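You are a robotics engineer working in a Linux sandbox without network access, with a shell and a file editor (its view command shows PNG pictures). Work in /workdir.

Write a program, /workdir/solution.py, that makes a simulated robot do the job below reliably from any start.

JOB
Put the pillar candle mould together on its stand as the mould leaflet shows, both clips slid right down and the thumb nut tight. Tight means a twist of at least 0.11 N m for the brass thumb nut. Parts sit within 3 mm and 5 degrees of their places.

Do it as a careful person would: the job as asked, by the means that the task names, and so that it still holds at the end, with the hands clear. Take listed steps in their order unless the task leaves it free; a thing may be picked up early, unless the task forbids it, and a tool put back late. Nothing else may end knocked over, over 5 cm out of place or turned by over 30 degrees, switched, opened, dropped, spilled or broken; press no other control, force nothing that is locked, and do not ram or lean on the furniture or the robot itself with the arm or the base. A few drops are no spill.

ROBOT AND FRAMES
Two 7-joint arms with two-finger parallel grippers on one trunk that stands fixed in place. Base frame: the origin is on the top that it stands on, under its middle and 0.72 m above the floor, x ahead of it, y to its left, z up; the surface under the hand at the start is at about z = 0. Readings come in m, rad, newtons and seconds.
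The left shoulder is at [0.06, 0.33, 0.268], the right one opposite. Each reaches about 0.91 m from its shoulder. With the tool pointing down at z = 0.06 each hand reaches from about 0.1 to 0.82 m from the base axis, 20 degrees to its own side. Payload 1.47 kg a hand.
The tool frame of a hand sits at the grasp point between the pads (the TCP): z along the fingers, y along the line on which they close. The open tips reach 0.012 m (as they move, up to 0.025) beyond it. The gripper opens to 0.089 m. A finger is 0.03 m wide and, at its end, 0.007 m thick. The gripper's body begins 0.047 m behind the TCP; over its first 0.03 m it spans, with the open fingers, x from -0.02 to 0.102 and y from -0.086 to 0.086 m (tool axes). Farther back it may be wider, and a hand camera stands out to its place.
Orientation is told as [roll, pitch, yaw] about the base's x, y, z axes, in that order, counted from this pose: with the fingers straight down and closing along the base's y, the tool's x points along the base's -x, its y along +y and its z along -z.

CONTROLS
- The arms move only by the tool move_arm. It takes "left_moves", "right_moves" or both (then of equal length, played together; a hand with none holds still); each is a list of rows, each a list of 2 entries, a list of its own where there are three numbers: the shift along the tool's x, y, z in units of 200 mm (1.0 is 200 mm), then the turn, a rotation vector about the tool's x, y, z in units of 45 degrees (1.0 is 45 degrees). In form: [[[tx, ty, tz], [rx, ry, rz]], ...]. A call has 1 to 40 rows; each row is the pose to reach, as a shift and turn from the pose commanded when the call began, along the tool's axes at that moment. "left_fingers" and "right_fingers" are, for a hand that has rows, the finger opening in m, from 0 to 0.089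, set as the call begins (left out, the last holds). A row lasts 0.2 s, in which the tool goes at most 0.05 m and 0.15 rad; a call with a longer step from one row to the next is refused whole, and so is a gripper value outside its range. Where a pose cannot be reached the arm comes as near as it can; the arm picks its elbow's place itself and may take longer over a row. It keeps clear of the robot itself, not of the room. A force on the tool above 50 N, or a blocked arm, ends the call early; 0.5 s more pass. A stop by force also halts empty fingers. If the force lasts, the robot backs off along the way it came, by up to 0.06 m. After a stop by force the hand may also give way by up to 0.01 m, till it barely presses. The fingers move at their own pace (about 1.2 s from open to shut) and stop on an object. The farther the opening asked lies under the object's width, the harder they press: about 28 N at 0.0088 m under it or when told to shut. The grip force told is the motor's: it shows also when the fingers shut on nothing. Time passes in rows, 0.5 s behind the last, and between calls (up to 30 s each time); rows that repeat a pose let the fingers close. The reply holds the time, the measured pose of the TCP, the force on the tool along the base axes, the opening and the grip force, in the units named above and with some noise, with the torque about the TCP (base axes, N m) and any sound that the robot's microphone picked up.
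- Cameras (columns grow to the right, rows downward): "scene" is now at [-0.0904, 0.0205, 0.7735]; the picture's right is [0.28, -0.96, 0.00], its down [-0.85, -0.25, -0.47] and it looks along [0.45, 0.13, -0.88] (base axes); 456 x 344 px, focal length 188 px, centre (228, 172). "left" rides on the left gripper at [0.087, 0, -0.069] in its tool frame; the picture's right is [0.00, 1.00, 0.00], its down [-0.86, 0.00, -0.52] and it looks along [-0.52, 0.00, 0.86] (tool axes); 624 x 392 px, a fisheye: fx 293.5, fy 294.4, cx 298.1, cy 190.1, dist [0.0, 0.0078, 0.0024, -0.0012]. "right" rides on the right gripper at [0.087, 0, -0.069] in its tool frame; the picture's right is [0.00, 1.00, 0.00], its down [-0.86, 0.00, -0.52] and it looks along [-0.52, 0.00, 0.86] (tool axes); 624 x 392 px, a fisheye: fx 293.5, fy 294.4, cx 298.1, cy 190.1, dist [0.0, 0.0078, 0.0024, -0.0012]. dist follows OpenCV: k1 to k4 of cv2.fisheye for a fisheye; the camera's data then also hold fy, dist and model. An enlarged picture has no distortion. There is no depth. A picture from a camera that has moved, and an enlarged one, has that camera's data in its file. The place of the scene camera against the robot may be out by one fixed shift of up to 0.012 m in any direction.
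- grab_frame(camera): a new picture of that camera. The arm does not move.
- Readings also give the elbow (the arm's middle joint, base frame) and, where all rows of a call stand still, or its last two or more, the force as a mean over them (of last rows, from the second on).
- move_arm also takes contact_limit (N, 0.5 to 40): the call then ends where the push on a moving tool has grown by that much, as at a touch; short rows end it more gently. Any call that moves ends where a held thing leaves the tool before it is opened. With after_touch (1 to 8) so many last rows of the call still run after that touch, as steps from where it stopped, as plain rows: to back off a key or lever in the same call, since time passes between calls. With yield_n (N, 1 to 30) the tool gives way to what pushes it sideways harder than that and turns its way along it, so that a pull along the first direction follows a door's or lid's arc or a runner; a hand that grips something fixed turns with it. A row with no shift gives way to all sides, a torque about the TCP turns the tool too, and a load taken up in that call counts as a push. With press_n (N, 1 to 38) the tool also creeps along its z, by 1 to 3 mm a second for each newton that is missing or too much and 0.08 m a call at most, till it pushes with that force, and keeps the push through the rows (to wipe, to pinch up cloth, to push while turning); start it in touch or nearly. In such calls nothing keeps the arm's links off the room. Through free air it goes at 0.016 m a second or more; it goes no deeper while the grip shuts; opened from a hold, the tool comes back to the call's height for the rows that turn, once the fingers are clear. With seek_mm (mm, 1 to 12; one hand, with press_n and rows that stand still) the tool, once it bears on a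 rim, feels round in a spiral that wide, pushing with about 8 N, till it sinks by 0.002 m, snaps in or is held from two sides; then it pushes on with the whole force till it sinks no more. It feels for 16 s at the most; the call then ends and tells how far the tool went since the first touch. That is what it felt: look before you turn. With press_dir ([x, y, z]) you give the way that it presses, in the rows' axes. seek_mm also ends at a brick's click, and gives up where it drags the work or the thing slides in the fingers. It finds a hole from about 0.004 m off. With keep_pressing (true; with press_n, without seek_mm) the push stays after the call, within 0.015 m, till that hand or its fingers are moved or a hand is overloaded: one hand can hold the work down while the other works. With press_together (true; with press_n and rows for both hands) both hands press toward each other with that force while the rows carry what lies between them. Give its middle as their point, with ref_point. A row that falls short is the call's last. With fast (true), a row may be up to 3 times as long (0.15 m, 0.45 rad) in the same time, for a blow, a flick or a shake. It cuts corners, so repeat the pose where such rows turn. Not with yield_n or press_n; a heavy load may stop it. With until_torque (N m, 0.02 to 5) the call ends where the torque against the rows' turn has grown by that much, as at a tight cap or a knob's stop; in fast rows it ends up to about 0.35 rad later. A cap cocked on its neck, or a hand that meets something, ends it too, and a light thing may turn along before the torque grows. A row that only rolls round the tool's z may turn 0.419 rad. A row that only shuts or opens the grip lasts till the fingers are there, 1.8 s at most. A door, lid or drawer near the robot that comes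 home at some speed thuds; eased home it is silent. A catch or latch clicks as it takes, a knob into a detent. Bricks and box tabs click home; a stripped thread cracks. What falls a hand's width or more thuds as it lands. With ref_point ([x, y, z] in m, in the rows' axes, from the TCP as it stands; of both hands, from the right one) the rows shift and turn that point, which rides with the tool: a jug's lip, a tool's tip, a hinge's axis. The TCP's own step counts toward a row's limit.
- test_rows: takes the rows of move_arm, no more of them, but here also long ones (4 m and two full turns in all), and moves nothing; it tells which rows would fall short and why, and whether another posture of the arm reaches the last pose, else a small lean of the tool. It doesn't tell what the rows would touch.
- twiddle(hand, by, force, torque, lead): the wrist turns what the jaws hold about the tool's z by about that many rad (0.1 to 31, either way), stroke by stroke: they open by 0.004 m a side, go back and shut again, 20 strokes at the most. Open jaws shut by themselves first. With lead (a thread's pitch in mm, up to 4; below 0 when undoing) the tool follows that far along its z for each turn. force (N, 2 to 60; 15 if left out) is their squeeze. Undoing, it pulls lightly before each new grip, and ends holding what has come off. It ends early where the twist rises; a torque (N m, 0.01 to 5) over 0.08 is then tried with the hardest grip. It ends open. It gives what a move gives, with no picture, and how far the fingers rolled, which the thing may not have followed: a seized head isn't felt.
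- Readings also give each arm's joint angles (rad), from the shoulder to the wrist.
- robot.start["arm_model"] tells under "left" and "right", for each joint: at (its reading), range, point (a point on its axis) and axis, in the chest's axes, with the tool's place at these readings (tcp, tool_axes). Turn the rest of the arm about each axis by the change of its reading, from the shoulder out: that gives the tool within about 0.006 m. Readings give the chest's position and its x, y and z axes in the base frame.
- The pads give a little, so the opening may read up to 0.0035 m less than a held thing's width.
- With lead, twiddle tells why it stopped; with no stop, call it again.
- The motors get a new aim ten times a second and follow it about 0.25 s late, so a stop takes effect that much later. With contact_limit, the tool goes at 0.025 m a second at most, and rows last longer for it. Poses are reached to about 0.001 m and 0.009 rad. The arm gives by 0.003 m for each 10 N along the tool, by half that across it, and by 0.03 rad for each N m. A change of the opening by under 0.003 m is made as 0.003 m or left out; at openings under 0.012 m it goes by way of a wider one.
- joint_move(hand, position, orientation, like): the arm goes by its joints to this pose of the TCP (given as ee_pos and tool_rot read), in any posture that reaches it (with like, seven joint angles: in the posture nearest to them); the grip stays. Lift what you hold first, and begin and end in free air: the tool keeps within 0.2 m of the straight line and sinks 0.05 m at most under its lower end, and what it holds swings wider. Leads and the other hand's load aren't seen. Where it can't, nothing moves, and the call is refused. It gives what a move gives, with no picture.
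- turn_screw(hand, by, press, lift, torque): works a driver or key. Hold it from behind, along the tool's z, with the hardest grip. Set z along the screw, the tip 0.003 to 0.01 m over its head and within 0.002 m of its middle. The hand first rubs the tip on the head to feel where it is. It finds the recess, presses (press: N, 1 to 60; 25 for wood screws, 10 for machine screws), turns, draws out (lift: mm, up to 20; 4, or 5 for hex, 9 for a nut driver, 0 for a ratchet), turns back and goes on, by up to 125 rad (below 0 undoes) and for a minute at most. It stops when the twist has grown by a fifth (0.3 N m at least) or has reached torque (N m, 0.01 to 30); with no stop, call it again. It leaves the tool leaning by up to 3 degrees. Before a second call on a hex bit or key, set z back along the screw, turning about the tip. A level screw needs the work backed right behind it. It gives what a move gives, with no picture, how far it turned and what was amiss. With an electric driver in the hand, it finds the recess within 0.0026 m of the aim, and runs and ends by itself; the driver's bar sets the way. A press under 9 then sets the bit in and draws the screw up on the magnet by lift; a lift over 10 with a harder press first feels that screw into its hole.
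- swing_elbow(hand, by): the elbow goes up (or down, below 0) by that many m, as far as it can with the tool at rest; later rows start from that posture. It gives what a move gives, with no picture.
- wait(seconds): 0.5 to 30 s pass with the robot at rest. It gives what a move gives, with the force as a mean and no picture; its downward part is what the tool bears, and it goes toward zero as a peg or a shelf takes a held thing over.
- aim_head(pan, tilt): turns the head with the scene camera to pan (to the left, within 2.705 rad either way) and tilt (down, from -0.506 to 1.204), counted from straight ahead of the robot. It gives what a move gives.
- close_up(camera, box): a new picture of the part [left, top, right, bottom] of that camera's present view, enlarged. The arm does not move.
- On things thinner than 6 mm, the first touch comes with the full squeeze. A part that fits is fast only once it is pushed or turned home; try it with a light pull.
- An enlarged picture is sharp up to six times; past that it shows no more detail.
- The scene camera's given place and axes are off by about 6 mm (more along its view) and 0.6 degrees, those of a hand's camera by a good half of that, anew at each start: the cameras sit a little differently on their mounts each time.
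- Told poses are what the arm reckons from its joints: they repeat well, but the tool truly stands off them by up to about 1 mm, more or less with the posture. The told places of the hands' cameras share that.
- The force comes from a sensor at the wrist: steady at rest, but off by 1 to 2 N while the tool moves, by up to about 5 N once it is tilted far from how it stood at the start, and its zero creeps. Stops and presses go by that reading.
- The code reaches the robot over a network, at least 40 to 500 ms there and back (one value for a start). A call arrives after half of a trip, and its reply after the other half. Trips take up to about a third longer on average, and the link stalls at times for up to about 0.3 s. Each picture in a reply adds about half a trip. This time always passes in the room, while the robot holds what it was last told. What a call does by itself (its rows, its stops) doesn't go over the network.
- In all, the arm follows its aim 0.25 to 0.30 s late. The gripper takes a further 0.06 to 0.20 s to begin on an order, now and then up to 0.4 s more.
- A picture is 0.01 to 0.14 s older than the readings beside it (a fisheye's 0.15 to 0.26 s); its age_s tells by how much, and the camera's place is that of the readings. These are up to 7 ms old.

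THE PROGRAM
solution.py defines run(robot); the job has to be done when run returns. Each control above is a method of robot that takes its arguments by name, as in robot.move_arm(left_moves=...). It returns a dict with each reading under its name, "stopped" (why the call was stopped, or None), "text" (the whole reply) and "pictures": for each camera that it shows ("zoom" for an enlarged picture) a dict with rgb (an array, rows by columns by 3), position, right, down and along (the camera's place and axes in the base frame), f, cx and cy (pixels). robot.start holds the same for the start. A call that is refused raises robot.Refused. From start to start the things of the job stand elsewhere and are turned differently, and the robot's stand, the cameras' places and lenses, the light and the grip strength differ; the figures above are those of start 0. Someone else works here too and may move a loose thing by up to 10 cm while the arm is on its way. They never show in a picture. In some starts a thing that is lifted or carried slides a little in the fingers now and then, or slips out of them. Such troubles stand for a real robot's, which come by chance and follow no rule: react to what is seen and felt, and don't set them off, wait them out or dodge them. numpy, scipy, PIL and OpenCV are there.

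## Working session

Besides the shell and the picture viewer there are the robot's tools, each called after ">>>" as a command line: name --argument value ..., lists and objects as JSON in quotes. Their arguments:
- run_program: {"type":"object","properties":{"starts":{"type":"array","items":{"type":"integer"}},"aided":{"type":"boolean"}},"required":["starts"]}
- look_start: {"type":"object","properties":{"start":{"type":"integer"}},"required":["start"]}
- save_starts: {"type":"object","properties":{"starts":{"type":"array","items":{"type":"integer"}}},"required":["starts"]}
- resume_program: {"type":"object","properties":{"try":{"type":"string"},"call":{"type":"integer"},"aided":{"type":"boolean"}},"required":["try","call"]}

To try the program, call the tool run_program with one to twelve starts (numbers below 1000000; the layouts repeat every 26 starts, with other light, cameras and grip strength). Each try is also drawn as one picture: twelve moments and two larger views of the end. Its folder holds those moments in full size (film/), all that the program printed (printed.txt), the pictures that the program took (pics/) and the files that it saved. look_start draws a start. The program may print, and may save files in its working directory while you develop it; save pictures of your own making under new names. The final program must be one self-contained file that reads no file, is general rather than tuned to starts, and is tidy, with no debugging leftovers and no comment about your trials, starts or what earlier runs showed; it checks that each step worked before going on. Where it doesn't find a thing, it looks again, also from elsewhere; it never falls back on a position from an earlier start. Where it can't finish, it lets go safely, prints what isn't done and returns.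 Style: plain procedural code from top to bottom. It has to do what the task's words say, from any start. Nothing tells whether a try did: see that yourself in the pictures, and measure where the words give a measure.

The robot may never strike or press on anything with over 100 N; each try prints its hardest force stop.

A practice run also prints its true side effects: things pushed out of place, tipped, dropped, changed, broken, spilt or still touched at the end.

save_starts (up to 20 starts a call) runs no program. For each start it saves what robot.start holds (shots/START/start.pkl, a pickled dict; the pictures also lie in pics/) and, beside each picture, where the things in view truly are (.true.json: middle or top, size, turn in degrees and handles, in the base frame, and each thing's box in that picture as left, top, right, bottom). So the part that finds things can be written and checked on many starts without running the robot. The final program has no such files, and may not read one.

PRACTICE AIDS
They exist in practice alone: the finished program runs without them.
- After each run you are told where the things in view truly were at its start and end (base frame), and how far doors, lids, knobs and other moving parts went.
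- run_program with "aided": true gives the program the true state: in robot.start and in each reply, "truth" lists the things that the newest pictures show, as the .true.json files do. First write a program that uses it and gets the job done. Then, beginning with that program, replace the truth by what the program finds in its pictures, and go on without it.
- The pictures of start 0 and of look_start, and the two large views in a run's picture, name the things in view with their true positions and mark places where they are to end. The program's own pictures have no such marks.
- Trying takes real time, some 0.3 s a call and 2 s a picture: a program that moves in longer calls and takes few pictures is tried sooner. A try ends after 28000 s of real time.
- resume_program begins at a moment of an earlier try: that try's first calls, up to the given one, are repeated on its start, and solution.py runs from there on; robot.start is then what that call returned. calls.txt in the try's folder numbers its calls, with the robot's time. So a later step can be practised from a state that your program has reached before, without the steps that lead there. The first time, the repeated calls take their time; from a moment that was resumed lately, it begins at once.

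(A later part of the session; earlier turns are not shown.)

>>> run_program --starts '[26,27,32,34,40,41,43,45,47,48]' --aided true

```text
start 26: the program ran to its end; ended at 151 s after 74 calls; force stops 0; side effects: none; picture: runs/009_start26/film.png
truly, at the start (base frame, m): red rubber seal middle [0.244, 0.215, 0.012], turned -67.0 degrees; mould half middle [0.175, 0.335, 0.04], turned 83.0 degrees; blue mould clip middle [0.299, -0.232, 0.041], turned -87.0 degrees; mould half middle [0.312, 0.218, 0.046], turned -79.0 degrees; blue mould clip middle [0.296, -0.167, 0.041], turned -87.0 degrees; yellow pouring collar middle [0.307, 0.326, 0.016], turned -17.0 degrees; centring bar middle [0.181, -0.164, 0.011], turned 24.0 degrees; brass thumb nut middle [0.242, -0.261, 0.012], turned -87.0 degrees; mould leaflet middle [0.526, -0.309, 0.133], turned -95.0 degrees; mould clip board middle [0.249, -0.234, 0.012], turned -87.0 degrees; mould stand middle [0.235, -0.04, 0.066], turned -90.0 degrees; mould shell board middle [0.273, 0.2, 0.003], turned -64.0 degrees
truly, at the end (base frame, m): red rubber seal middle [0.244, 0.215, 0.012], turned -67.0 degrees; mould half middle [0.175, 0.335, 0.04], turned 83.0 degrees; blue mould clip middle [0.299, -0.232, 0.041], turned -87.0 degrees; mould half middle [0.312, 0.218, 0.046], turned -79.0 degrees; blue mould clip middle [0.296, -0.167, 0.041], turned -87.0 degrees; yellow pouring collar middle [0.307, 0.326, 0.016], turned -17.0 degrees; centring bar middle [0.181, -0.164, 0.011], turned 24.0 degrees; brass thumb nut middle [0.242, -0.261, 0.012], turned -87.0 degrees; mould leaflet middle [0.526, -0.309, 0.133], turned -95.0 degrees; mould clip board middle [0.249, -0.234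, 0.012], turned -87.0 degrees; mould shell board middle [0.273, 0.2, 0.003], turned -64.0 degrees; drilled craft stick middle [0.32, 0.498, 0.015], turned -90.0 degrees; sticky-footed wick middle [0.2, 0.501, 0.037], turned 0.0 degrees; drilled craft stick middle [0.32, 0.546, 0.015], turned -90.0 degrees; sticky-footed wick middle [0.2, 0.547, 0.037], turned 0.0 degrees; stick board middle [0.32, 0.57, 0.007], turned -90.0 degrees

start 27: the program ran to its end; ended at 157 s after 72 calls; force stops 0; side effects: none; picture: runs/009_start27/film.png
truly, at the start (base frame, m): red rubber seal middle [0.251, 0.248, 0.012], turned 75.0 degrees; mould half middle [0.177, 0.417, 0.046], turned -140.0 degrees; blue mould clip middle [0.26, -0.2, 0.041], turned -90.0 degrees; mould half middle [0.245, 0.372, 0.046], turned -88.0 degrees; blue mould clip middle [0.26, -0.135, 0.041], turned -90.0 degrees; yellow pouring collar middle [0.137, 0.224, 0.017], turned 115.0 degrees; centring bar middle [0.179, -0.14, 0.011], turned 103.0 degrees; brass thumb nut middle [0.135, -0.259, 0.012], turned 176.0 degrees; mould leaflet middle [0.515, -0.227, 0.133], turned -88.0 degrees; mould clip board middle [0.21, -0.2, 0.012], turned -90.0 degrees; mould stand middle [0.185, 0.01, 0.066], turned -90.0 degrees
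truly, at the end (base frame, m): red rubber seal middle [0.251, 0.248, 0.012], turned 75.0 degrees; mould half middle [0.177, 0.417, 0.046], turned -140.0 degrees; blue mould clip middle [0.26, -0.2, 0.041], turned -90.0 degrees; mould half middle [0.245, 0.372, 0.046], turned -88.0 degrees; blue mould clip middle [0.26, -0.135, 0.041], turned -90.0 degrees; yellow pouring collar middle [0.137, 0.224, 0.017], turned 115.0 degrees; centring bar middle [0.179, -0.14, 0.011], turned 103.0 degrees; brass thumb nut middle [0.135, -0.259, 0.012], turned 176.0 degrees; mould leaflet middle [0.515, -0.227, 0.133], turned -88.0 degrees; mould shell board middle [0.212, 0.323, 0.003], turned -88.0 degrees; mould clip board middle [0.21, -0.2, 0.012], turned -90.0 degrees; drilled craft stick middle [0.27, 0.548, 0.015], turned -90.0 degrees; drilled craft stick middle [0.27, 0.596, 0.015], turned -90.0 degrees; sticky-footed wick middle [0.15, 0.551, 0.037], turned 0.0 degrees; stick board middle [0.27, 0.62, 0.007], turned -90.0 degrees; sticky-footed wick middle [0.15, 0.597, 0.037], turned 0.0 degrees

start 32: the program ran to its end; ended at 151 s after 76 calls; force stops 0; side effects: none; picture: runs/009_start32/film.png
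truly, at the start (base frame, m): red rubber seal middle [0.303, 0.271, 0.012], turned -71.0 degrees; mould half middle [0.39, 0.37, 0.014], turned 90.0 degrees; blue mould clip middle [0.303, -0.24, 0.041], turned -85.0 degrees; mould half middle [0.229, 0.339, 0.046], turned 111.0 degrees; blue mould clip middle [0.298, -0.175, 0.041], turned -85.0 degrees; yellow pouring collar middle [0.238, 0.222, 0.019], turned 8.0 degrees; centring bar middle [0.291, -0.333, 0.011], turned -95.0 degrees; brass thumb nut middle [0.187, -0.362, 0.01], turned -70.0 degrees; mould leaflet middle [0.521, -0.296, 0.133], turned -78.0 degrees; mould stand middle [0.235, -0.04, 0.066], turned -90.0 degrees; mould shell board middle [0.269, 0.287, 0.003], turned -82.0 degrees; mould clip board middle [0.253, -0.244, 0.012], turned -85.0 degrees
truly, at the end (base frame, m): red rubber seal middle [0.303, 0.271, 0.012], turned -71.0 degrees; mould half middle [0.39, 0.37, 0.014], turned 90.0 degrees; blue mould clip middle [0.303, -0.24, 0.041], turned -85.0 degrees; mould half middle [0.229, 0.339, 0.046], turned 111.0 degrees; blue mould clip middle [0.298, -0.175, 0.041], turned -85.0 degrees; yellow pouring collar middle [0.238, 0.222, 0.019], turned 8.0 degrees; centring bar middle [0.291, -0.333, 0.011], turned -95.0 degrees; brass thumb nut middle [0.187, -0.362, 0.01], turned -70.0 degrees; mould leaflet middle [0.521, -0.296, 0.133], turned -78.0 degrees; mould shell board middle [0.269, 0.287, 0.003], turned -82.0 degrees; mould clip board middle [0.253, -0.244, 0.012], turned -85.0 degrees; drilled craft stick middle [0.32, 0.498, 0.015], turned -90.0 degrees; sticky-footed wick middle [0.2, 0.501, 0.037], turned 0.0 degrees; drilled craft stick middle [0.32, 0.546, 0.015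], turned -90.0 degrees; sticky-footed wick middle [0.2, 0.547, 0.037], turned 0.0 degrees; stick board middle [0.32, 0.57, 0.007], turned -90.0 degrees

start 34: the program ran to its end; ended at 145 s after 71 calls; force stops 0; side effects: none; picture: runs/009_start34/film.png
truly, at the start (base frame, m): red rubber seal middle [0.38, 0.203, 0.012], turned -88.0 degrees; mould half middle [0.221, 0.287, 0.045], turned -175.0 degrees; blue mould clip middle [0.342, -0.304, 0.041], turned -88.0 degrees; mould half middle [0.437, 0.339, 0.014], turned 91.0 degrees; blue mould clip middle [0.34, -0.239, 0.041], turned -88.0 degrees; yellow pouring collar middle [0.211, 0.142, 0.016], turned 58.0 degrees; centring bar middle [0.36, -0.374, 0.011], turned 109.0 degrees; brass thumb nut middle [0.217, -0.351, 0.012], turned -177.0 degrees; mould leaflet middle [0.523, -0.382, 0.133], turned -93.0 degrees; mould stand middle [0.285, -0.09, 0.066], turned -90.0 degrees; mould clip board middle [0.292, -0.305, 0.012], turned -88.0 degrees; mould shell board middle [0.31, 0.235, 0.003], turned -90.0 degrees
truly, at the end (base frame, m): red rubber seal middle [0.38, 0.203, 0.012], turned -88.0 degrees; mould half middle [0.221, 0.287, 0.045], turned -175.0 degrees; blue mould clip middle [0.342, -0.304, 0.041], turned -88.0 degrees; mould half middle [0.437, 0.339, 0.014], turned 91.0 degrees; blue mould clip middle [0.34, -0.239, 0.041], turned -88.0 degrees; yellow pouring collar middle [0.211, 0.142, 0.016], turned 58.0 degrees; centring bar middle [0.36, -0.374, 0.011], turned 109.0 degrees; brass thumb nut middle [0.217, -0.351, 0.012], turned -177.0 degrees; mould leaflet middle [0.523, -0.382, 0.133], turned -93.0 degrees; mould clip board middle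 [0.292, -0.305, 0.012], turned -88.0 degrees; drilled craft stick middle [0.37, 0.448, 0.015], turned -90.0 degrees; sticky-footed wick middle [0.25, 0.451, 0.037], turned 0.0 degrees; mould shell board middle [0.31, 0.235, 0.003], turned -90.0 degrees; drilled craft stick middle [0.37, 0.496, 0.015], turned -90.0 degrees; sticky-footed wick middle [0.25, 0.497, 0.037], turned 0.0 degrees; stick board middle [0.37, 0.52, 0.007], turned -90.0 degrees

start 40: the program ran to its end; ended at 139 s after 71 calls; force stops 0; side effects: none; picture: runs/009_start40/film.png
truly, at the start (base frame, m): red rubber seal middle [0.17, 0.306, 0.011], turned -65.0 degrees; mould half middle [0.213, 0.452, 0.016], turned 4.0 degrees; blue mould clip middle [0.293, -0.29, 0.041], turned -96.0 degrees; mould half middle [0.256, 0.239, 0.046], turned 63.0 degrees; blue mould clip middle [0.3, -0.226, 0.041], turned -96.0 degrees; yellow pouring collar middle [0.332, 0.207, 0.019], turned 93.0 degrees; centring bar middle [0.164, -0.263, 0.011], turned 163.0 degrees; brass thumb nut middle [0.235, -0.31, 0.012], turned 160.0 degrees; mould leaflet middle [0.494, -0.324, 0.133], turned -100.0 degrees; mould stand middle [0.235, -0.04, 0.066], turned -90.0 degrees; mould clip board middle [0.243, -0.285, 0.012], turned -96.0 degrees
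truly, at the end (base frame, m): red rubber seal middle [0.17, 0.306, 0.011], turned -65.0 degrees; mould half middle [0.213, 0.452, 0.016], turned 4.0 degrees; blue mould clip middle [0.293, -0.29, 0.041], turned -96.0 degrees; mould half middle [0.256, 0.239, 0.046], turned 63.0 degrees; blue mould clip middle [0.3, -0.226, 0.041], turned -96.0 degrees; yellow pouring collar middle [0.332, 0.207, 0.019], turned 93.0 degrees; centring bar middle [0.164, -0.263, 0.011], turned 163.0 degrees; brass thumb nut middle [0.235, -0.31, 0.012], turned 160.0 degrees; mould leaflet middle [0.494, -0.324, 0.133], turned -100.0 degrees; mould shell board middle [0.26, 0.285, 0.003], turned -90.0 degrees; mould clip board middle [0.243, -0.285, 0.012], turned -96.0 degrees; drilled craft stick middle [0.32, 0.498, 0.015], turned -90.0 degrees; sticky-footed wick middle [0.2, 0.501, 0.037], turned 0.0 degrees; drilled craft stick middle [0.32, 0.546, 0.015], turned -90.0 degrees; sticky-footed wick middle [0.2, 0.547, 0.037], turned 0.0 degrees; stick board middle [0.32, 0.57, 0.007], turned -90.0 degrees

start 41: the program ran to its end; ended at 149 s after 73 calls; force stops 0; side effects: none; picture: runs/009_start41/film.png
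truly, at the start (base frame, m): red rubber seal middle [0.298, 0.165, 0.01], turned -150.0 degrees; mould half middle [0.148, 0.425, 0.014], turned -127.0 degrees; blue mould clip middle [0.309, -0.255, 0.041], turned -86.0 degrees; mould half middle [0.227, 0.242, 0.046], turned 174.0 degrees; blue mould clip middle [0.304, -0.19, 0.041], turned -86.0 degrees; yellow pouring collar middle [0.329, 0.242, 0.019], turned -90.0 degrees; centring bar middle [0.335, -0.369, 0.008], turned 5.0 degrees; brass thumb nut middle [0.218, -0.362, 0.012], turned -75.0 degrees; mould leaflet middle [0.537, -0.274, 0.133], turned -86.0 degrees; mould stand middle [0.235, -0.04, 0.066], turned -90.0 degrees; mould clip board middle [0.259, -0.258, 0.012], turned -86.0 degrees; mould shell board middle [0.26, 0.285, 0.003], turned -90.0 degrees
truly, at the end (base frame, m): red rubber seal middle [0.298, 0.165, 0.01], turned -150.0 degrees; mould half middle [0.148, 0.425, 0.014], turned -127.0 degrees; blue mould clip middle [0.309, -0.255, 0.041], turned -86.0 degrees; mould half middle [0.227, 0.242, 0.046], turned 174.0 degrees; blue mould clip middle [0.304, -0.19, 0.041], turned -86.0 degrees; yellow pouring collar middle [0.329, 0.242, 0.019], turned -90.0 degrees; centring bar middle [0.335, -0.369, 0.008], turned 5.0 degrees; brass thumb nut middle [0.218, -0.362, 0.012], turned -75.0 degrees; mould leaflet middle [0.537, -0.274, 0.133], turned -86.0 degrees; mould shell board middle [0.26, 0.285, 0.003], turned -90.0 degrees; mould clip board middle [0.259, -0.258, 0.012], turned -86.0 degrees; drilled craft stick middle [0.32, 0.498, 0.015], turned -90.0 degrees; sticky-footed wick middle [0.2, 0.501, 0.037], turned 0.0 degrees; drilled craft stick middle [0.32, 0.546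, 0.015], turned -90.0 degrees; sticky-footed wick middle [0.2, 0.547, 0.037], turned 0.0 degrees; stick board middle [0.32, 0.57, 0.007], turned -90.0 degrees

start 43: the program ran to its end; ended at 137 s after 57 calls; force stops 0; side effects: none; picture: runs/009_start43/film.png
truly, at the start (base frame, m): red rubber seal middle [0.296, -0.204, 0.012], turned 165.0 degrees; mould half middle [0.192, -0.05, 0.046], turned -125.0 degrees; blue mould clip middle [0.293, -0.643, 0.041], turned -81.0 degrees; mould half middle [0.316, -0.062, 0.046], turned 171.0 degrees; blue mould clip middle [0.282, -0.578, 0.041], turned -81.0 degrees; yellow pouring collar middle [0.172, -0.225, 0.016], turned -56.0 degrees; centring bar middle [0.225, -0.61, 0.011], turned 179.0 degrees; brass thumb nut middle [0.184, -0.755, 0.012], turned 50.0 degrees; mould shell board middle [0.266, -0.13, 0.003], turned -92.0 degrees; drilled craft stick middle [0.32, 0.098, 0.015], turned -90.0 degrees; drilled craft stick middle [0.32, 0.146, 0.015], turned -90.0 degrees; mould clip board middle [0.244, -0.651, 0.012], turned -81.0 degrees; sticky-footed wick middle [0.2, 0.101, 0.037], turned 0.0 degrees; stick board middle [0.32, 0.17, 0.007], turned -90.0 degrees; drilled craft stick middle [0.32, 0.194, 0.015], turned -90.0 degrees; sticky-footed wick middle [0.2, 0.147, 0.037], turned 0.0 degrees
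truly, at the end (base frame, m): red rubber seal middle [0.296, -0.204, 0.012], turned 165.0 degrees; mould half middle [0.192, -0.05, 0.046], turned -125.0 degrees; blue mould clip middle [0.293, -0.643, 0.041], turned -81.0 degrees; mould half middle [0.316, -0.062, 0.046], turned 171.0 degrees; blue mould clip middle [0.282, -0.578, 0.041], turned -81.0 degrees; yellow pouring collar middle [0.172, -0.225, 0.016], turned -56.0 degrees; centring bar middle [0.225, -0.61, 0.011], turned 179.0 degrees; brass thumb nut middle [0.184, -0.755, 0.012], turned 50.0 degrees; drilled craft stick middle [0.32, 0.242, 0.015], turned -90.0 degrees; drilled craft stick middle [0.32, 0.194, 0.015], turned -90.0 degrees; sticky-footed wick middle [0.2, 0.239, 0.037], turned 0.0 degrees; mould stand middle [0.235, -0.44, 0.066], turned -90.0 degrees; pouring board middle [0.25, 0.45, 0.009], turned -90.0 degrees; sticky-footed wick middle [0.2, 0.193, 0.037], turned 0.0 degrees; stick board middle [0.32, 0.17, 0.007], turned -90.0 degrees; drilled craft stick middle [0.32, 0.146, 0.015], turned -90.0 degrees

start 45: the program ran to its end; ended at 137 s after 73 calls; force stops 0; side effects: none; picture: runs/009_start45/film.png
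truly, at the start (base frame, m): red rubber seal middle [0.335, 0.217, 0.012], turned 21.0 degrees; mould half middle [0.19, 0.373, 0.046], turned 166.0 degrees; blue mould clip middle [0.303, -0.247, 0.041], turned -92.0 degrees; mould half middle [0.312, 0.353, 0.046], turned 98.0 degrees; blue mould clip middle [0.305, -0.182, 0.041], turned -92.0 degrees; yellow pouring collar middle [0.222, 0.266, 0.019], turned -178.0 degrees; centring bar middle [0.187, -0.242, 0.011], turned -12.0 degrees; brass thumb nut middle [0.175, -0.351, 0.011], turned -74.0 degrees; mould leaflet middle [0.524, -0.317, 0.133], turned -77.0 degrees; mould stand middle [0.235, -0.04, 0.066], turned -90.0 degrees; mould clip board middle [0.253, -0.245, 0.012], turned -92.0 degrees; mould shell board middle [0.262, 0.298, 0.003], turned -86.0 degrees
truly, at the end (base frame, m): red rubber seal middle [0.335, 0.217, 0.012], turned 21.0 degrees; mould half middle [0.19, 0.373, 0.046], turned 166.0 degrees; blue mould clip middle [0.303, -0.247, 0.041], turned -92.0 degrees; mould half middle [0.312, 0.353, 0.046], turned 98.0 degrees; blue mould clip middle [0.305, -0.182, 0.041], turned -92.0 degrees; yellow pouring collar middle [0.222, 0.266, 0.019], turned -178.0 degrees; centring bar middle [0.187, -0.242, 0.011], turned -12.0 degrees; brass thumb nut middle [0.175, -0.351, 0.011], turned -74.0 degrees; mould leaflet middle [0.524, -0.317, 0.133], turned -77.0 degrees; mould shell board middle [0.262, 0.298, 0.003], turned -86.0 degrees; mould clip board middle [0.253, -0.245, 0.012], turned -92.0 degrees; drilled craft stick middle [0.32, 0.498, 0.015], turned -90.0 degrees; sticky-footed wick middle [0.2, 0.501, 0.037], turned 0.0 degrees; drilled craft stick middle [0.32, 0.546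, 0.015], turned -90.0 degrees; sticky-footed wick middle [0.2, 0.547, 0.037], turned 0.0 degrees; stick board middle [0.32, 0.57, 0.007], turned -90.0 degrees

start 47: the program ran to its end; ended at 139 s after 76 calls; force stops 0; side effects: none; picture: runs/009_start47/film.png
truly, at the start (base frame, m): red rubber seal middle [0.278, 0.25, 0.012], turned 97.0 degrees; mould half middle [0.2, 0.368, 0.046], turned -164.0 degrees; blue mould clip middle [0.296, -0.243, 0.041], turned -83.0 degrees; mould half middle [0.372, 0.362, 0.014], turned 100.0 degrees; blue mould clip middle [0.288, -0.178, 0.041], turned -83.0 degrees; yellow pouring collar middle [0.173, 0.198, 0.017], turned 145.0 degrees; centring bar middle [0.328, -0.18, 0.009], turned 93.0 degrees; brass thumb nut middle [0.198, -0.34, 0.012], turned -174.0 degrees; mould leaflet middle [0.472, -0.279, 0.133], turned -92.0 degrees; mould clip board middle [0.246, -0.249, 0.012], turned -83.0 degrees; mould stand middle [0.235, -0.04, 0.066], turned -90.0 degrees; mould shell board middle [0.255, 0.278, 0.003], turned -81.0 degrees
truly, at the end (base frame, m): red rubber seal middle [0.278, 0.25, 0.012], turned 97.0 degrees; mould half middle [0.2, 0.368, 0.046], turned -164.0 degrees; blue mould clip middle [0.296, -0.243, 0.041], turned -83.0 degrees; mould half middle [0.372, 0.362, 0.014], turned 100.0 degrees; blue mould clip middle [0.288, -0.178, 0.041], turned -83.0 degrees; yellow pouring collar middle [0.173, 0.198, 0.017], turned 145.0 degrees; centring bar middle [0.328, -0.18, 0.009], turned 93.0 degrees; brass thumb nut middle [0.198, -0.34, 0.012], turned -174.0 degrees; mould leaflet middle [0.472, -0.279, 0.133], turned -92.0 degrees; mould shell board middle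 [0.255, 0.278, 0.003], turned -81.0 degrees; mould clip board middle [0.246, -0.249, 0.012], turned -83.0 degrees; drilled craft stick middle [0.32, 0.498, 0.015], turned -90.0 degrees; sticky-footed wick middle [0.2, 0.501, 0.037], turned 0.0 degrees; drilled craft stick middle [0.32, 0.546, 0.015], turned -90.0 degrees; sticky-footed wick middle [0.2, 0.547, 0.037], turned 0.0 degrees; stick board middle [0.32, 0.57, 0.007], turned -90.0 degrees

start 48: the program ran to its end; ended at 140 s after 73 calls; force stops 0; side effects: none; picture: runs/009_start48/film.png
truly, at the start (base frame, m): red rubber seal middle [0.231, 0.3, 0.012], turned -103.0 degrees; mould half middle [0.346, 0.236, 0.014], turned 99.0 degrees; blue mould clip middle [0.26, -0.2, 0.041], turned -90.0 degrees; mould half middle [0.162, 0.406, 0.046], turned 114.0 degrees; blue mould clip middle [0.26, -0.135, 0.041], turned -90.0 degrees; yellow pouring collar middle [0.112, 0.23, 0.016], turned -114.0 degrees; centring bar middle [0.262, -0.245, 0.011], turned -178.0 degrees; brass thumb nut middle [0.164, -0.259, 0.012], turned 101.0 degrees; mould leaflet middle [0.51, -0.263, 0.133], turned -86.0 degrees; mould stand middle [0.185, 0.01, 0.066], turned -90.0 degrees; mould clip board middle [0.21, -0.2, 0.012], turned -90.0 degrees; mould shell board middle [0.21, 0.335, 0.003], turned -90.0 degrees
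truly, at the end (base frame, m): red rubber seal middle [0.231, 0.3, 0.012], turned -103.0 degrees; mould half middle [0.346, 0.236, 0.014], turned 99.0 degrees; blue mould clip middle [0.26, -0.2, 0.041], turned -90.0 degrees; mould half middle [0.162, 0.406, 0.046], turned 114.0 degrees; blue mould clip middle [0.26, -0.135, 0.041], turned -90.0 degrees; yellow pouring collar middle [0.112, 0.23, 0.016], turned -114.0 degrees; centring bar middle [0.262, -0.245, 0.011], turned -178.0 degrees; brass thumb nut middle [0.164, -0.259, 0.012], turned 101.0 degrees; mould leaflet middle [0.51, -0.263, 0.133], turned -86.0 degrees; mould shell board middle [0.21, 0.335, 0.003], turned -90.0 degrees; mould clip board middle [0.21, -0.2, 0.012], turned -90.0 degrees; drilled craft stick middle [0.27, 0.548, 0.015], turned -90.0 degrees; drilled craft stick middle [0.27, 0.596, 0.015], turned -90.0 degrees; sticky-footed wick middle [0.15, 0.551, 0.037], turned 0.0 degrees; stick board middle [0.27, 0.62, 0.007], turned -90.0 degrees; sticky-footed wick middle [0.15, 0.597, 0.037], turned 0.0 degrees
```

```bash
cd /workdir && ls -la . dev dev/src runs && cat dev/src/10_shapes.py
```

```text
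.:
total 56
drwxr-xr-x  7 agent agent  4096 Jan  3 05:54 .
drwxr-xr-x 22 root  root   4096 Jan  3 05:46 ..
drwxr-xr-x  3 agent agent  4096 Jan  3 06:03 dev
drwxr-xr-x  2 agent agent  4096 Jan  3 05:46 pics
drwxr-xr-x 20 agent agent  4096 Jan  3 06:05 runs
drwxr-xr-x 28 agent agent  4096 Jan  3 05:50 shots
-rw-r--r--  1 agent agent 23378 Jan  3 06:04 solution.py
drwxr-xr-x  3 agent agent  4096 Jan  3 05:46 start0

dev:
total 10796
drwxr-xr-x 3 agent agent    4096 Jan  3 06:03 .
drwxr-xr-x 7 agent agent    4096 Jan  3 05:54 ..
-rw-r--r-- 1 agent agent 1846282 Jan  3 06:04 a.png
-rw-r--r-- 1 agent agent  973202 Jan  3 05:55 b.png
-rw-r--r-- 1 agent agent    1861 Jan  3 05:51 base0.py
-rw-r--r-- 1 agent agent 1672136 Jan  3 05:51 c.png
-rw-r--r-- 1 agent agent    2429 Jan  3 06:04 collect.py
-rw-r--r-- 1 agent agent     967 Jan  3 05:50 lay.py
-rw-r--r-- 1 agent agent    3400 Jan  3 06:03 lib.py
-rw-r--r-- 1 agent agent    2440 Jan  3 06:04 params.py
-rw-r--r-- 1 agent agent    1099 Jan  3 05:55 rect.py
-rw-r--r-- 1 agent agent 3897174 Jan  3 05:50 sc0.png
-rw-r--r-- 1 agent agent 2608825 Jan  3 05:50 sc1.png
drwxr-xr-x 2 agent agent    4096 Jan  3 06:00 src
-rw-r--r-- 1 agent agent     999 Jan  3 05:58 t1.py
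-rw-r--r-- 1 agent agent    1161 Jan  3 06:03 t2.py
-rw-r--r-- 1 agent agent     702 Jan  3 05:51 tile.py

dev/src:
total 36
drwxr-xr-x 2 agent agent 4096 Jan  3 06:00 .
drwxr-xr-x 3 agent agent 4096 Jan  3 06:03 ..
-rw-r--r-- 1 agent agent 4122 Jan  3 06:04 10_shapes.py
-rw-r--r-- 1 agent agent 9422 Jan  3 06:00 20_arms.py
-rw-r--r-- 1 agent agent 7405 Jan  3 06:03 30_edges.py

runs:
total 80
drwxr-xr-x 20 agent agent 4096 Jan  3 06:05 .
drwxr-xr-x  7 agent agent 4096 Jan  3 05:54 ..
drwxr-xr-x  3 agent agent 4096 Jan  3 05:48 002_start1
drwxr-xr-x  4 agent agent 4096 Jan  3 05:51 004_start1
drwxr-xr-x  4 agent agent 4096 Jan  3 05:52 005_start20
drwxr-xr-x  4 agent agent 4096 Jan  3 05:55 006_start15
drwxr-xr-x  4 agent agent 4096 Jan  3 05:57 007_start4
drwxr-xr-x  4 agent agent 4096 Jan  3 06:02 008_start18
drwxr-xr-x  4 agent agent 4096 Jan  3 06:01 008_start2
drwxr-xr-x  4 agent agent 4096 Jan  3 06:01 008_start7
drwxr-xr-x  4 agent agent 4096 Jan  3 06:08 009_start26
drwxr-xr-x  4 agent agent 4096 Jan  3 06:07 009_start27
drwxr-xr-x  4 agent agent 4096 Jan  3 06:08 009_start32
drwxr-xr-x  4 agent agent 4096 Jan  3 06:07 009_start34
drwxr-xr-x  4 agent agent 4096 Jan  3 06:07 009_start40
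drwxr-xr-x  4 agent agent 4096 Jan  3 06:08 009_start41
drwxr-xr-x  4 agent agent 4096 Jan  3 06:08 009_start43
drwxr-xr-x  4 agent agent 4096 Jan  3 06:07 009_start45
drwxr-xr-x  4 agent agent 4096 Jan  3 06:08 009_start47
drwxr-xr-x  4 agent agent 4096 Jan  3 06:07 009_start48
"""Assemble the pillar candle mould: seal, two halves, two clips, collar, centring bar, thumb nut.

Parts are found by colour in the hand cameras and measured by fitting their edges. Poses are 4 x 4
matrices in the base frame, in metres; the shapes of the parts are drawn in millimetres.
"""
import re

import cv2
import numpy as np
from scipy.optimize import least_squares
from scipy.spatial import cKDTree
from scipy.spatial.transform import Rotation

MM = 0.001
DEG = np.pi / 180
X, Y, Z = np.eye(3)


# ---------------------------------------------------------------- poses

def frame(position=(0, 0, 0), turn=(0, 0, 0)):
    pose = np.eye(4)
    pose[:3, :3] = cv2.Rodrigues(np.array(turn, float))[0]
    pose[:3, 3] = position
    return pose


def turned(turn):
    return frame(turn=turn)


def inverse(pose):
    return np.linalg.inv(pose)


def carry(pose, points):
    """The points, given in the pose's frame, in the frame that the pose is given in."""
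    return np.asarray(points) @ pose[:3, :3].T + pose[:3, 3]


def turn_of(pose):
    return Rotation.from_matrix(pose[:3, :3]).as_rotvec()


def twist_of(pose):
    return np.r_[pose[:3, 3], turn_of(pose)]


def nudged(pose, twist):
    return pose @ frame(twist[:3], twist[3:])


def norm(vectors):
    return np.linalg.norm(vectors, axis=-1)


def unit(vectors):
    return vectors / np.maximum(norm(vectors), 1e-12)[..., None]


def angle_between(a, b):
    return np.arccos(np.clip(unit(a) @ unit(b), -1, 1))


def wrapped(angle):
    return (angle + np.pi) % (2 * np.pi) - np.pi


def heading(vector):
    return np.arctan2(vector[1], vector[0])


# ---------------------------------------------------------------- shapes of the parts

def loft(sections, ring=False):
    """A solid through like cross-sections, as vertices and triangles; open ends are capped in strips."""
    sections = np.array(sections, float) * MM
    count, n = sections.shape[:2]
    quads = [[i * n + j, i * n + (j + 1) % n, (i + 1) % count * n + (j + 1) % n, (i + 1) % count * n + j]
             for i in range(count if ring else count - 1) for j in range(n)]
    if not ring:
        cap = np.array([[j, j + 1, n - 2 - j, n - 1 - j] for j in range(n // 2 - 1)])
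        quads += list(cap[:, ::-1]) + list(cap + (count - 1) * n)
    quads = np.array(quads)
    vertices, faces = sections.reshape(-1, 3), np.vstack([quads[:, [0, 1, 2]], quads[:, [0, 2, 3]]])
    return vertices, faces if np.linalg.det(vertices[faces]).sum() > 0 else faces[:, ::-1]


def lathe(profile, sides=40):
    angles = np.arange(sides) * 2 * np.pi / sides
    return loft([[(r * np.cos(a), r * np.sin(a), z) for r, z in profile] for a in angles], ring=True)


def extrude(*levels):
    return loft([[(x, y, z) for x, y in outline] for z, outline in levels])


def block(x0, x1, y0, y1, z0, z1):
    outline = [(x0, y0), (x1, y0), (x1, y1), (x0, y1)]
    return extrude((z0, outline), (z1, outline))


def shape(solids, spacing=2.5 * MM):
    """Triangles of a part, and points along its edges with their direction and both face normals."""
    triangles, samples = [], []
    for vertices, faces in solids:
        corners = vertices[faces]
        normals = unit(np.cross(corners[:, 1] - corners[:, 0], corners[:, 2] - corners[:, 0]))
        triangles.append(corners)
        owner = {(f[k], f[(k + 1) % 3]): n for f, n in zip(faces, normals) for k in range(3)}
        for (a, b), normal in owner.items():
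            run = vertices[b] - vertices[a]
            if a < b and abs(normal @ owner[b, a]) < 0.9995 and norm(run) > 0.1 * MM:
                count = max(1, round(norm(run) / spacing))
                samples += [(vertices[a] + run * (k + 0.5) / count, unit(run), normal, owner[b, a])
                            for k in range(count)]
    points, runs, first, second = np.array(samples).transpose(1, 0, 2)
    return dict(triangles=np.vstack(triangles), points=points, runs=runs, normals=(first, second),
                sharp=(first * second).sum(1) < 0.9, middle=(points.min(0) + points.max(0)) / 2,
                radius=norm(points - (points.min(0) + points.max(0)) / 2).max())
```

```bash
cd /workdir && cat dev/src/20_arms.py
```

```text
# ---------------------------------------------------------------- arms

HANDS = ("left", "right")
SIDE = {"left": 1, "right": -1}
POINTING_DOWN = np.diag([-1.0, 1, -1, 1])
CAMERA = frame((0.087, 0, -0.069), -0.544 * Y) @ turned(90 * DEG * Z)
WIDE = 0.089


def note(cell, reply):
    """Keep a reply's readings, and pull the commanded poses back to them where a hand was stopped."""
    cell["reading"] = reply
    for hand in HANDS:
        aim, now = cell["aim"].setdefault(hand, tool_pose(cell, hand)), tool_pose(cell, hand)
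        if norm(aim[:3, 3] - now[:3, 3]) > 1.5 * MM:
            aim[:3, 3] = now[:3, 3]
        if norm(turn_of(inverse(aim) @ now)) > 0.02:
            aim[:3, :3] = now[:3, :3]
    return reply


def tool_pose(cell, hand):
    turn = Rotation.from_euler("xyz", cell["reading"][hand + "_tool_rot"]).as_rotvec()
    return frame(cell["reading"][hand + "_ee_pos"], turn) @ POINTING_DOWN


def opening(cell, hand):
    return cell["reading"][hand + "_opening"]


def force(cell, hand):
    return np.array(cell["reading"][hand + "_contact_force"])


def shoulder(cell, hand):
    start = cell["robot"].start
    return np.array(start["arm_model"][hand]["point"][0]) + start["chest position"]


def tip_reach(gap):
    """How far the finger tips lie beyond the TCP at this opening: the fingers swing on 55 mm links."""
    return np.sqrt(0.055 ** 2 - (gap / 2 - 0.009) ** 2) - 0.030


def hand_boxes(gap):
    """Lower and upper corners, in the tool frame, of boxes round the hand. The pads come first."""
    side, tip = gap / 2 / MM, tip_reach(gap) / MM
    finger = [(-16, side, tip - 38, 16, side + 7, tip), (-8, side, tip - 42, 8, side + 13, tip - 9),
              (-15, side + 2, tip - 47, 15, side + 17, tip - 39), (-15, side + 2, tip - 53, 15, side + 23, tip - 47),
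              (-15, side / 2 + 4, -90, 15, side + 34, tip - 53), (-7, side, -90, 7, 0.8 * side + 53, tip - 59)]
    boxes = [box for x0, y0, z0, x1, y1, z1 in finger
             for box in ((x0, y0, z0, x1, y1, z1), (x0, -y1, z0, x1, -y0, z1))]
    boxes += [(-23, -52, -70, 31, 52, -47), (-29, -52, -100, 34, 52, -70), (-40, -52, -300, 40, 52, -100),
              (-58, -19, -126, -29, 19, -82), (75, -14, -101, 112, 14, -66), (34, -7, -128, 60, 7, -103),
              (60, -7, -115, 88, 7, -90)]
    return np.array(boxes).reshape(-1, 2, 3) * MM


def between(start, end, length=0.04, angle=0.13):
    """Poses from after start up to end, in steps no longer than this."""
    step = twist_of(inverse(start) @ end)
    count = int(max(1, np.ceil(norm(step[:3]) / length), np.ceil(norm(step[3:]) / angle)))
    return [nudged(start, step * k / count) for k in range(1, count + 1)]


def rows_for(cell, hand, poses):
    steps = [twist_of(inverse(cell["aim"][hand]) @ pose) for pose in poses]
    return [[(step[:3] / 0.2).tolist(), (step[3:] / (45 * DEG)).tolist()] for step in steps]


def send(cell, hand, poses, fingers=None, **options):
    """One call of move_arm, with a row for each pose."""
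    options[hand + "_moves"] = rows_for(cell, hand, poses)
    if fingers is not None:
        options[hand + "_fingers"] = float(np.clip(fingers, 0, WIDE))
    reply = cell["robot"].move_arm(**options)
    cell["aim"][hand] = poses[-1].copy()
    return note(cell, reply)


def move(cell, hand, waypoints, fingers=None, length=0.04, **options):
    """Go through the waypoints; True if the hand got to the last one."""
    starts = [cell["aim"][hand]] + waypoints[:-1]
    poses = [pose for start, end in zip(starts, waypoints) for pose in between(start, end, length)]
    poses.append(waypoints[-1])
    while poses:
        turns = [norm(turn_of(inverse(cell["aim"][hand]) @ pose)) for pose in poses[:40]]
        count = next((k for k, turn in enumerate(turns) if turn > 2.9), len(turns))
        if send(cell, hand, poses[:count], fingers, **options)["stopped"]:
            return False
        poses, fingers = poses[count:], None
    miss = twist_of(inverse(waypoints[-1]) @ tool_pose(cell, hand))
    return norm(miss[:3]) < 4 * MM and norm(miss[3:]) < 2 * DEG


def in_reach(cell, hand, waypoints):
    reply = cell["robot"].test_rows(**{hand + "_moves": rows_for(cell, hand, waypoints)})
    return "fall short" not in reply["text"]


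def arm_terms(cell, hand, pose):
    """A pose as seen from the shoulder: bearing, distance, height, lean (2) and roll from camera-outward."""
    offset = pose[:3, 3] - shoulder(cell, hand)
    local = turned(-heading(offset) * Z) @ pose
    lean = unit(np.cross(-Z, local[:3, 2])) * angle_between(-Z, local[:3, 2])
    roll = -heading((turned(-lean) @ local)[:3, 0])
    return np.array([heading(offset), norm(offset[:2]), pose[2, 3], lean[0], lean[1], roll])


def arm_pose(cell, hand, terms):
    bearing, distance, height, lean_x, lean_y, roll = terms
    pivot = frame(shoulder(cell, hand) * [1, 1, 0], bearing * Z)
    return pivot @ frame((distance, 0, height), (lean_x, lean_y, 0)) @ turned(np.pi * X) @ turned(roll * Z)


def wrist_roll(cell, hand):
    """The hand's present roll, counted through as the last joint counts it."""
    joint = -SIDE[hand] * cell["reading"][hand + "_joint angles"][6]
    return joint + wrapped(arm_terms(cell, hand, cell["aim"][hand])[5] - joint)


def route(cell, hand, start, roll, goal, height):
    """Waypoints up to the height, round the shoulder and down to the goal; and the roll at their end."""
    first, last = arm_terms(cell, hand, start), arm_terms(cell, hand, goal)
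    first[5] = roll
    if abs(wrapped(last[5] - roll)) < 0.5:
        last[5] = roll + wrapped(last[5] - roll)
    first[2], last[2] = max(first[2], height), max(last[2], height)
    count = int(np.ceil(np.max(np.abs(last - first) / [0.35, 0.2, 0.2, 0.4, 0.4, 0.7])))
    bulge = np.clip(0.27 - (first[1] + last[1]) / 2, 0, 0.03 * abs(last[5] - first[5]))
    waypoints = []
    for share in np.linspace(0, 1, count + 1):
        terms = first + share * (last - first)
        terms[1] += bulge * np.sin(share * np.pi)
        waypoints.append(arm_pose(cell, hand, terms))
    return waypoints + [goal], last[5]


def travel(cell, hand, goal, height, fingers=None):
    waypoints = route(cell, hand, cell["aim"][hand], wrist_roll(cell, hand), goal, height)[0]
    return move(cell, hand, waypoints, fingers)


def park(cell, hand, bearing=0.0):
    """Lift the hand above everything and bring the arm back to its side, elbow up."""
    home = arm_pose(cell, hand, (bearing, 0.27, 0.33, 0, -15 * DEG, 0))
    travel(cell, hand, home, 0.33, WIDE)
    joints = cell["reading"][hand + "_joint angles"]
    if abs(joints[2]) > 0.25 or norm(twist_of(inverse(home) @ tool_pose(cell, hand))) > 0.05:
        orientation = Rotation.from_rotvec(turn_of(home @ POINTING_DOWN)).as_euler("xyz")
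        note(cell, cell["robot"].joint_move(hand=hand, position=home[:3, 3].tolist(), orientation=orientation.tolist(),
                                            like=[-SIDE[hand] * bearing, -0.9, 0, 2.5, 0, 1.3, 0]))
        move(cell, hand, [home])


# ---------------------------------------------------------------- hand cameras

def box_triangles(boxes):
    return np.vstack([vertices[faces] for vertices, faces in (block(*box.T.ravel() / MM) for box in boxes)])


def view_from(cell, hand, picture):
    """A picture with its camera's corrected pose, and the hand's own outline as a screen before it."""
    axes = np.array([picture["right"], picture["down"], picture["along"]]).T
    told = frame(picture["position"], Rotation.from_matrix(axes).as_rotvec())
    tool = tool_pose(cell, hand)
    boxes = hand_boxes(opening(cell, hand))[:13] + np.array([[-1], [1]]) * MM
    return dict(rgb=picture["rgb"], told=told, pose=told @ cell["mount"][hand], tool=tool, hand=hand,
                focal=np.array([picture["f"], picture.get("fy", picture["f"])]),
                centre=np.array([picture["cx"], picture["cy"]]) - 0.5,
                fisheye=picture.get("model") == "fisheye", dist=np.array(picture.get("dist", [0])),
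                screens=carry(tool, box_triangles(boxes)))


def wide_view(cell, hand):
    return view_from(cell, hand, cell["robot"].grab_frame(camera=hand)["pictures"][hand])


def close_view(cell, hand, points, margin=8 * MM):
    """An enlarged picture of these points with its edges, or None if they are out of the camera's view."""
    wide = view_from(cell, hand, cell["lens"][hand])
    wide["pose"] = wide["tool"] @ cell["camera"][hand] @ cell["mount"][hand]
    pixels = project(wide, points)
    if not in_picture(wide, pixels.mean(0), 10):
        return None
    half = np.ptp(pixels, axis=0) / 2 + margin / pixel_size(wide, points.mean(0))
    half = np.maximum(half, 50 * half / half.max())
    middle = (pixels.min(0) + pixels.max(0)) / 2
    box = np.clip([middle - half, middle + half], 0, wide["rgb"].shape[1::-1])
    view = view_from(cell, hand, cell["robot"].close_up(camera=hand, box=box.astype(int).ravel().tolist())["pictures"]["zoom"])
    find_edges(view)
    return view


def new_cell(robot):
    """All that the program knows about the robot and the bench."""
    cell = dict(robot=robot, aim={}, mount={hand: np.eye(4) for hand in HANDS}, camera={}, lens={})
    note(cell, robot.start)
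    for hand in HANDS:
        cell["lens"][hand] = robot.start["pictures"][hand]
        cell["camera"][hand] = inverse(tool_pose(cell, hand)) @ view_from(cell, hand, cell["lens"][hand])["told"]
    return cell
```

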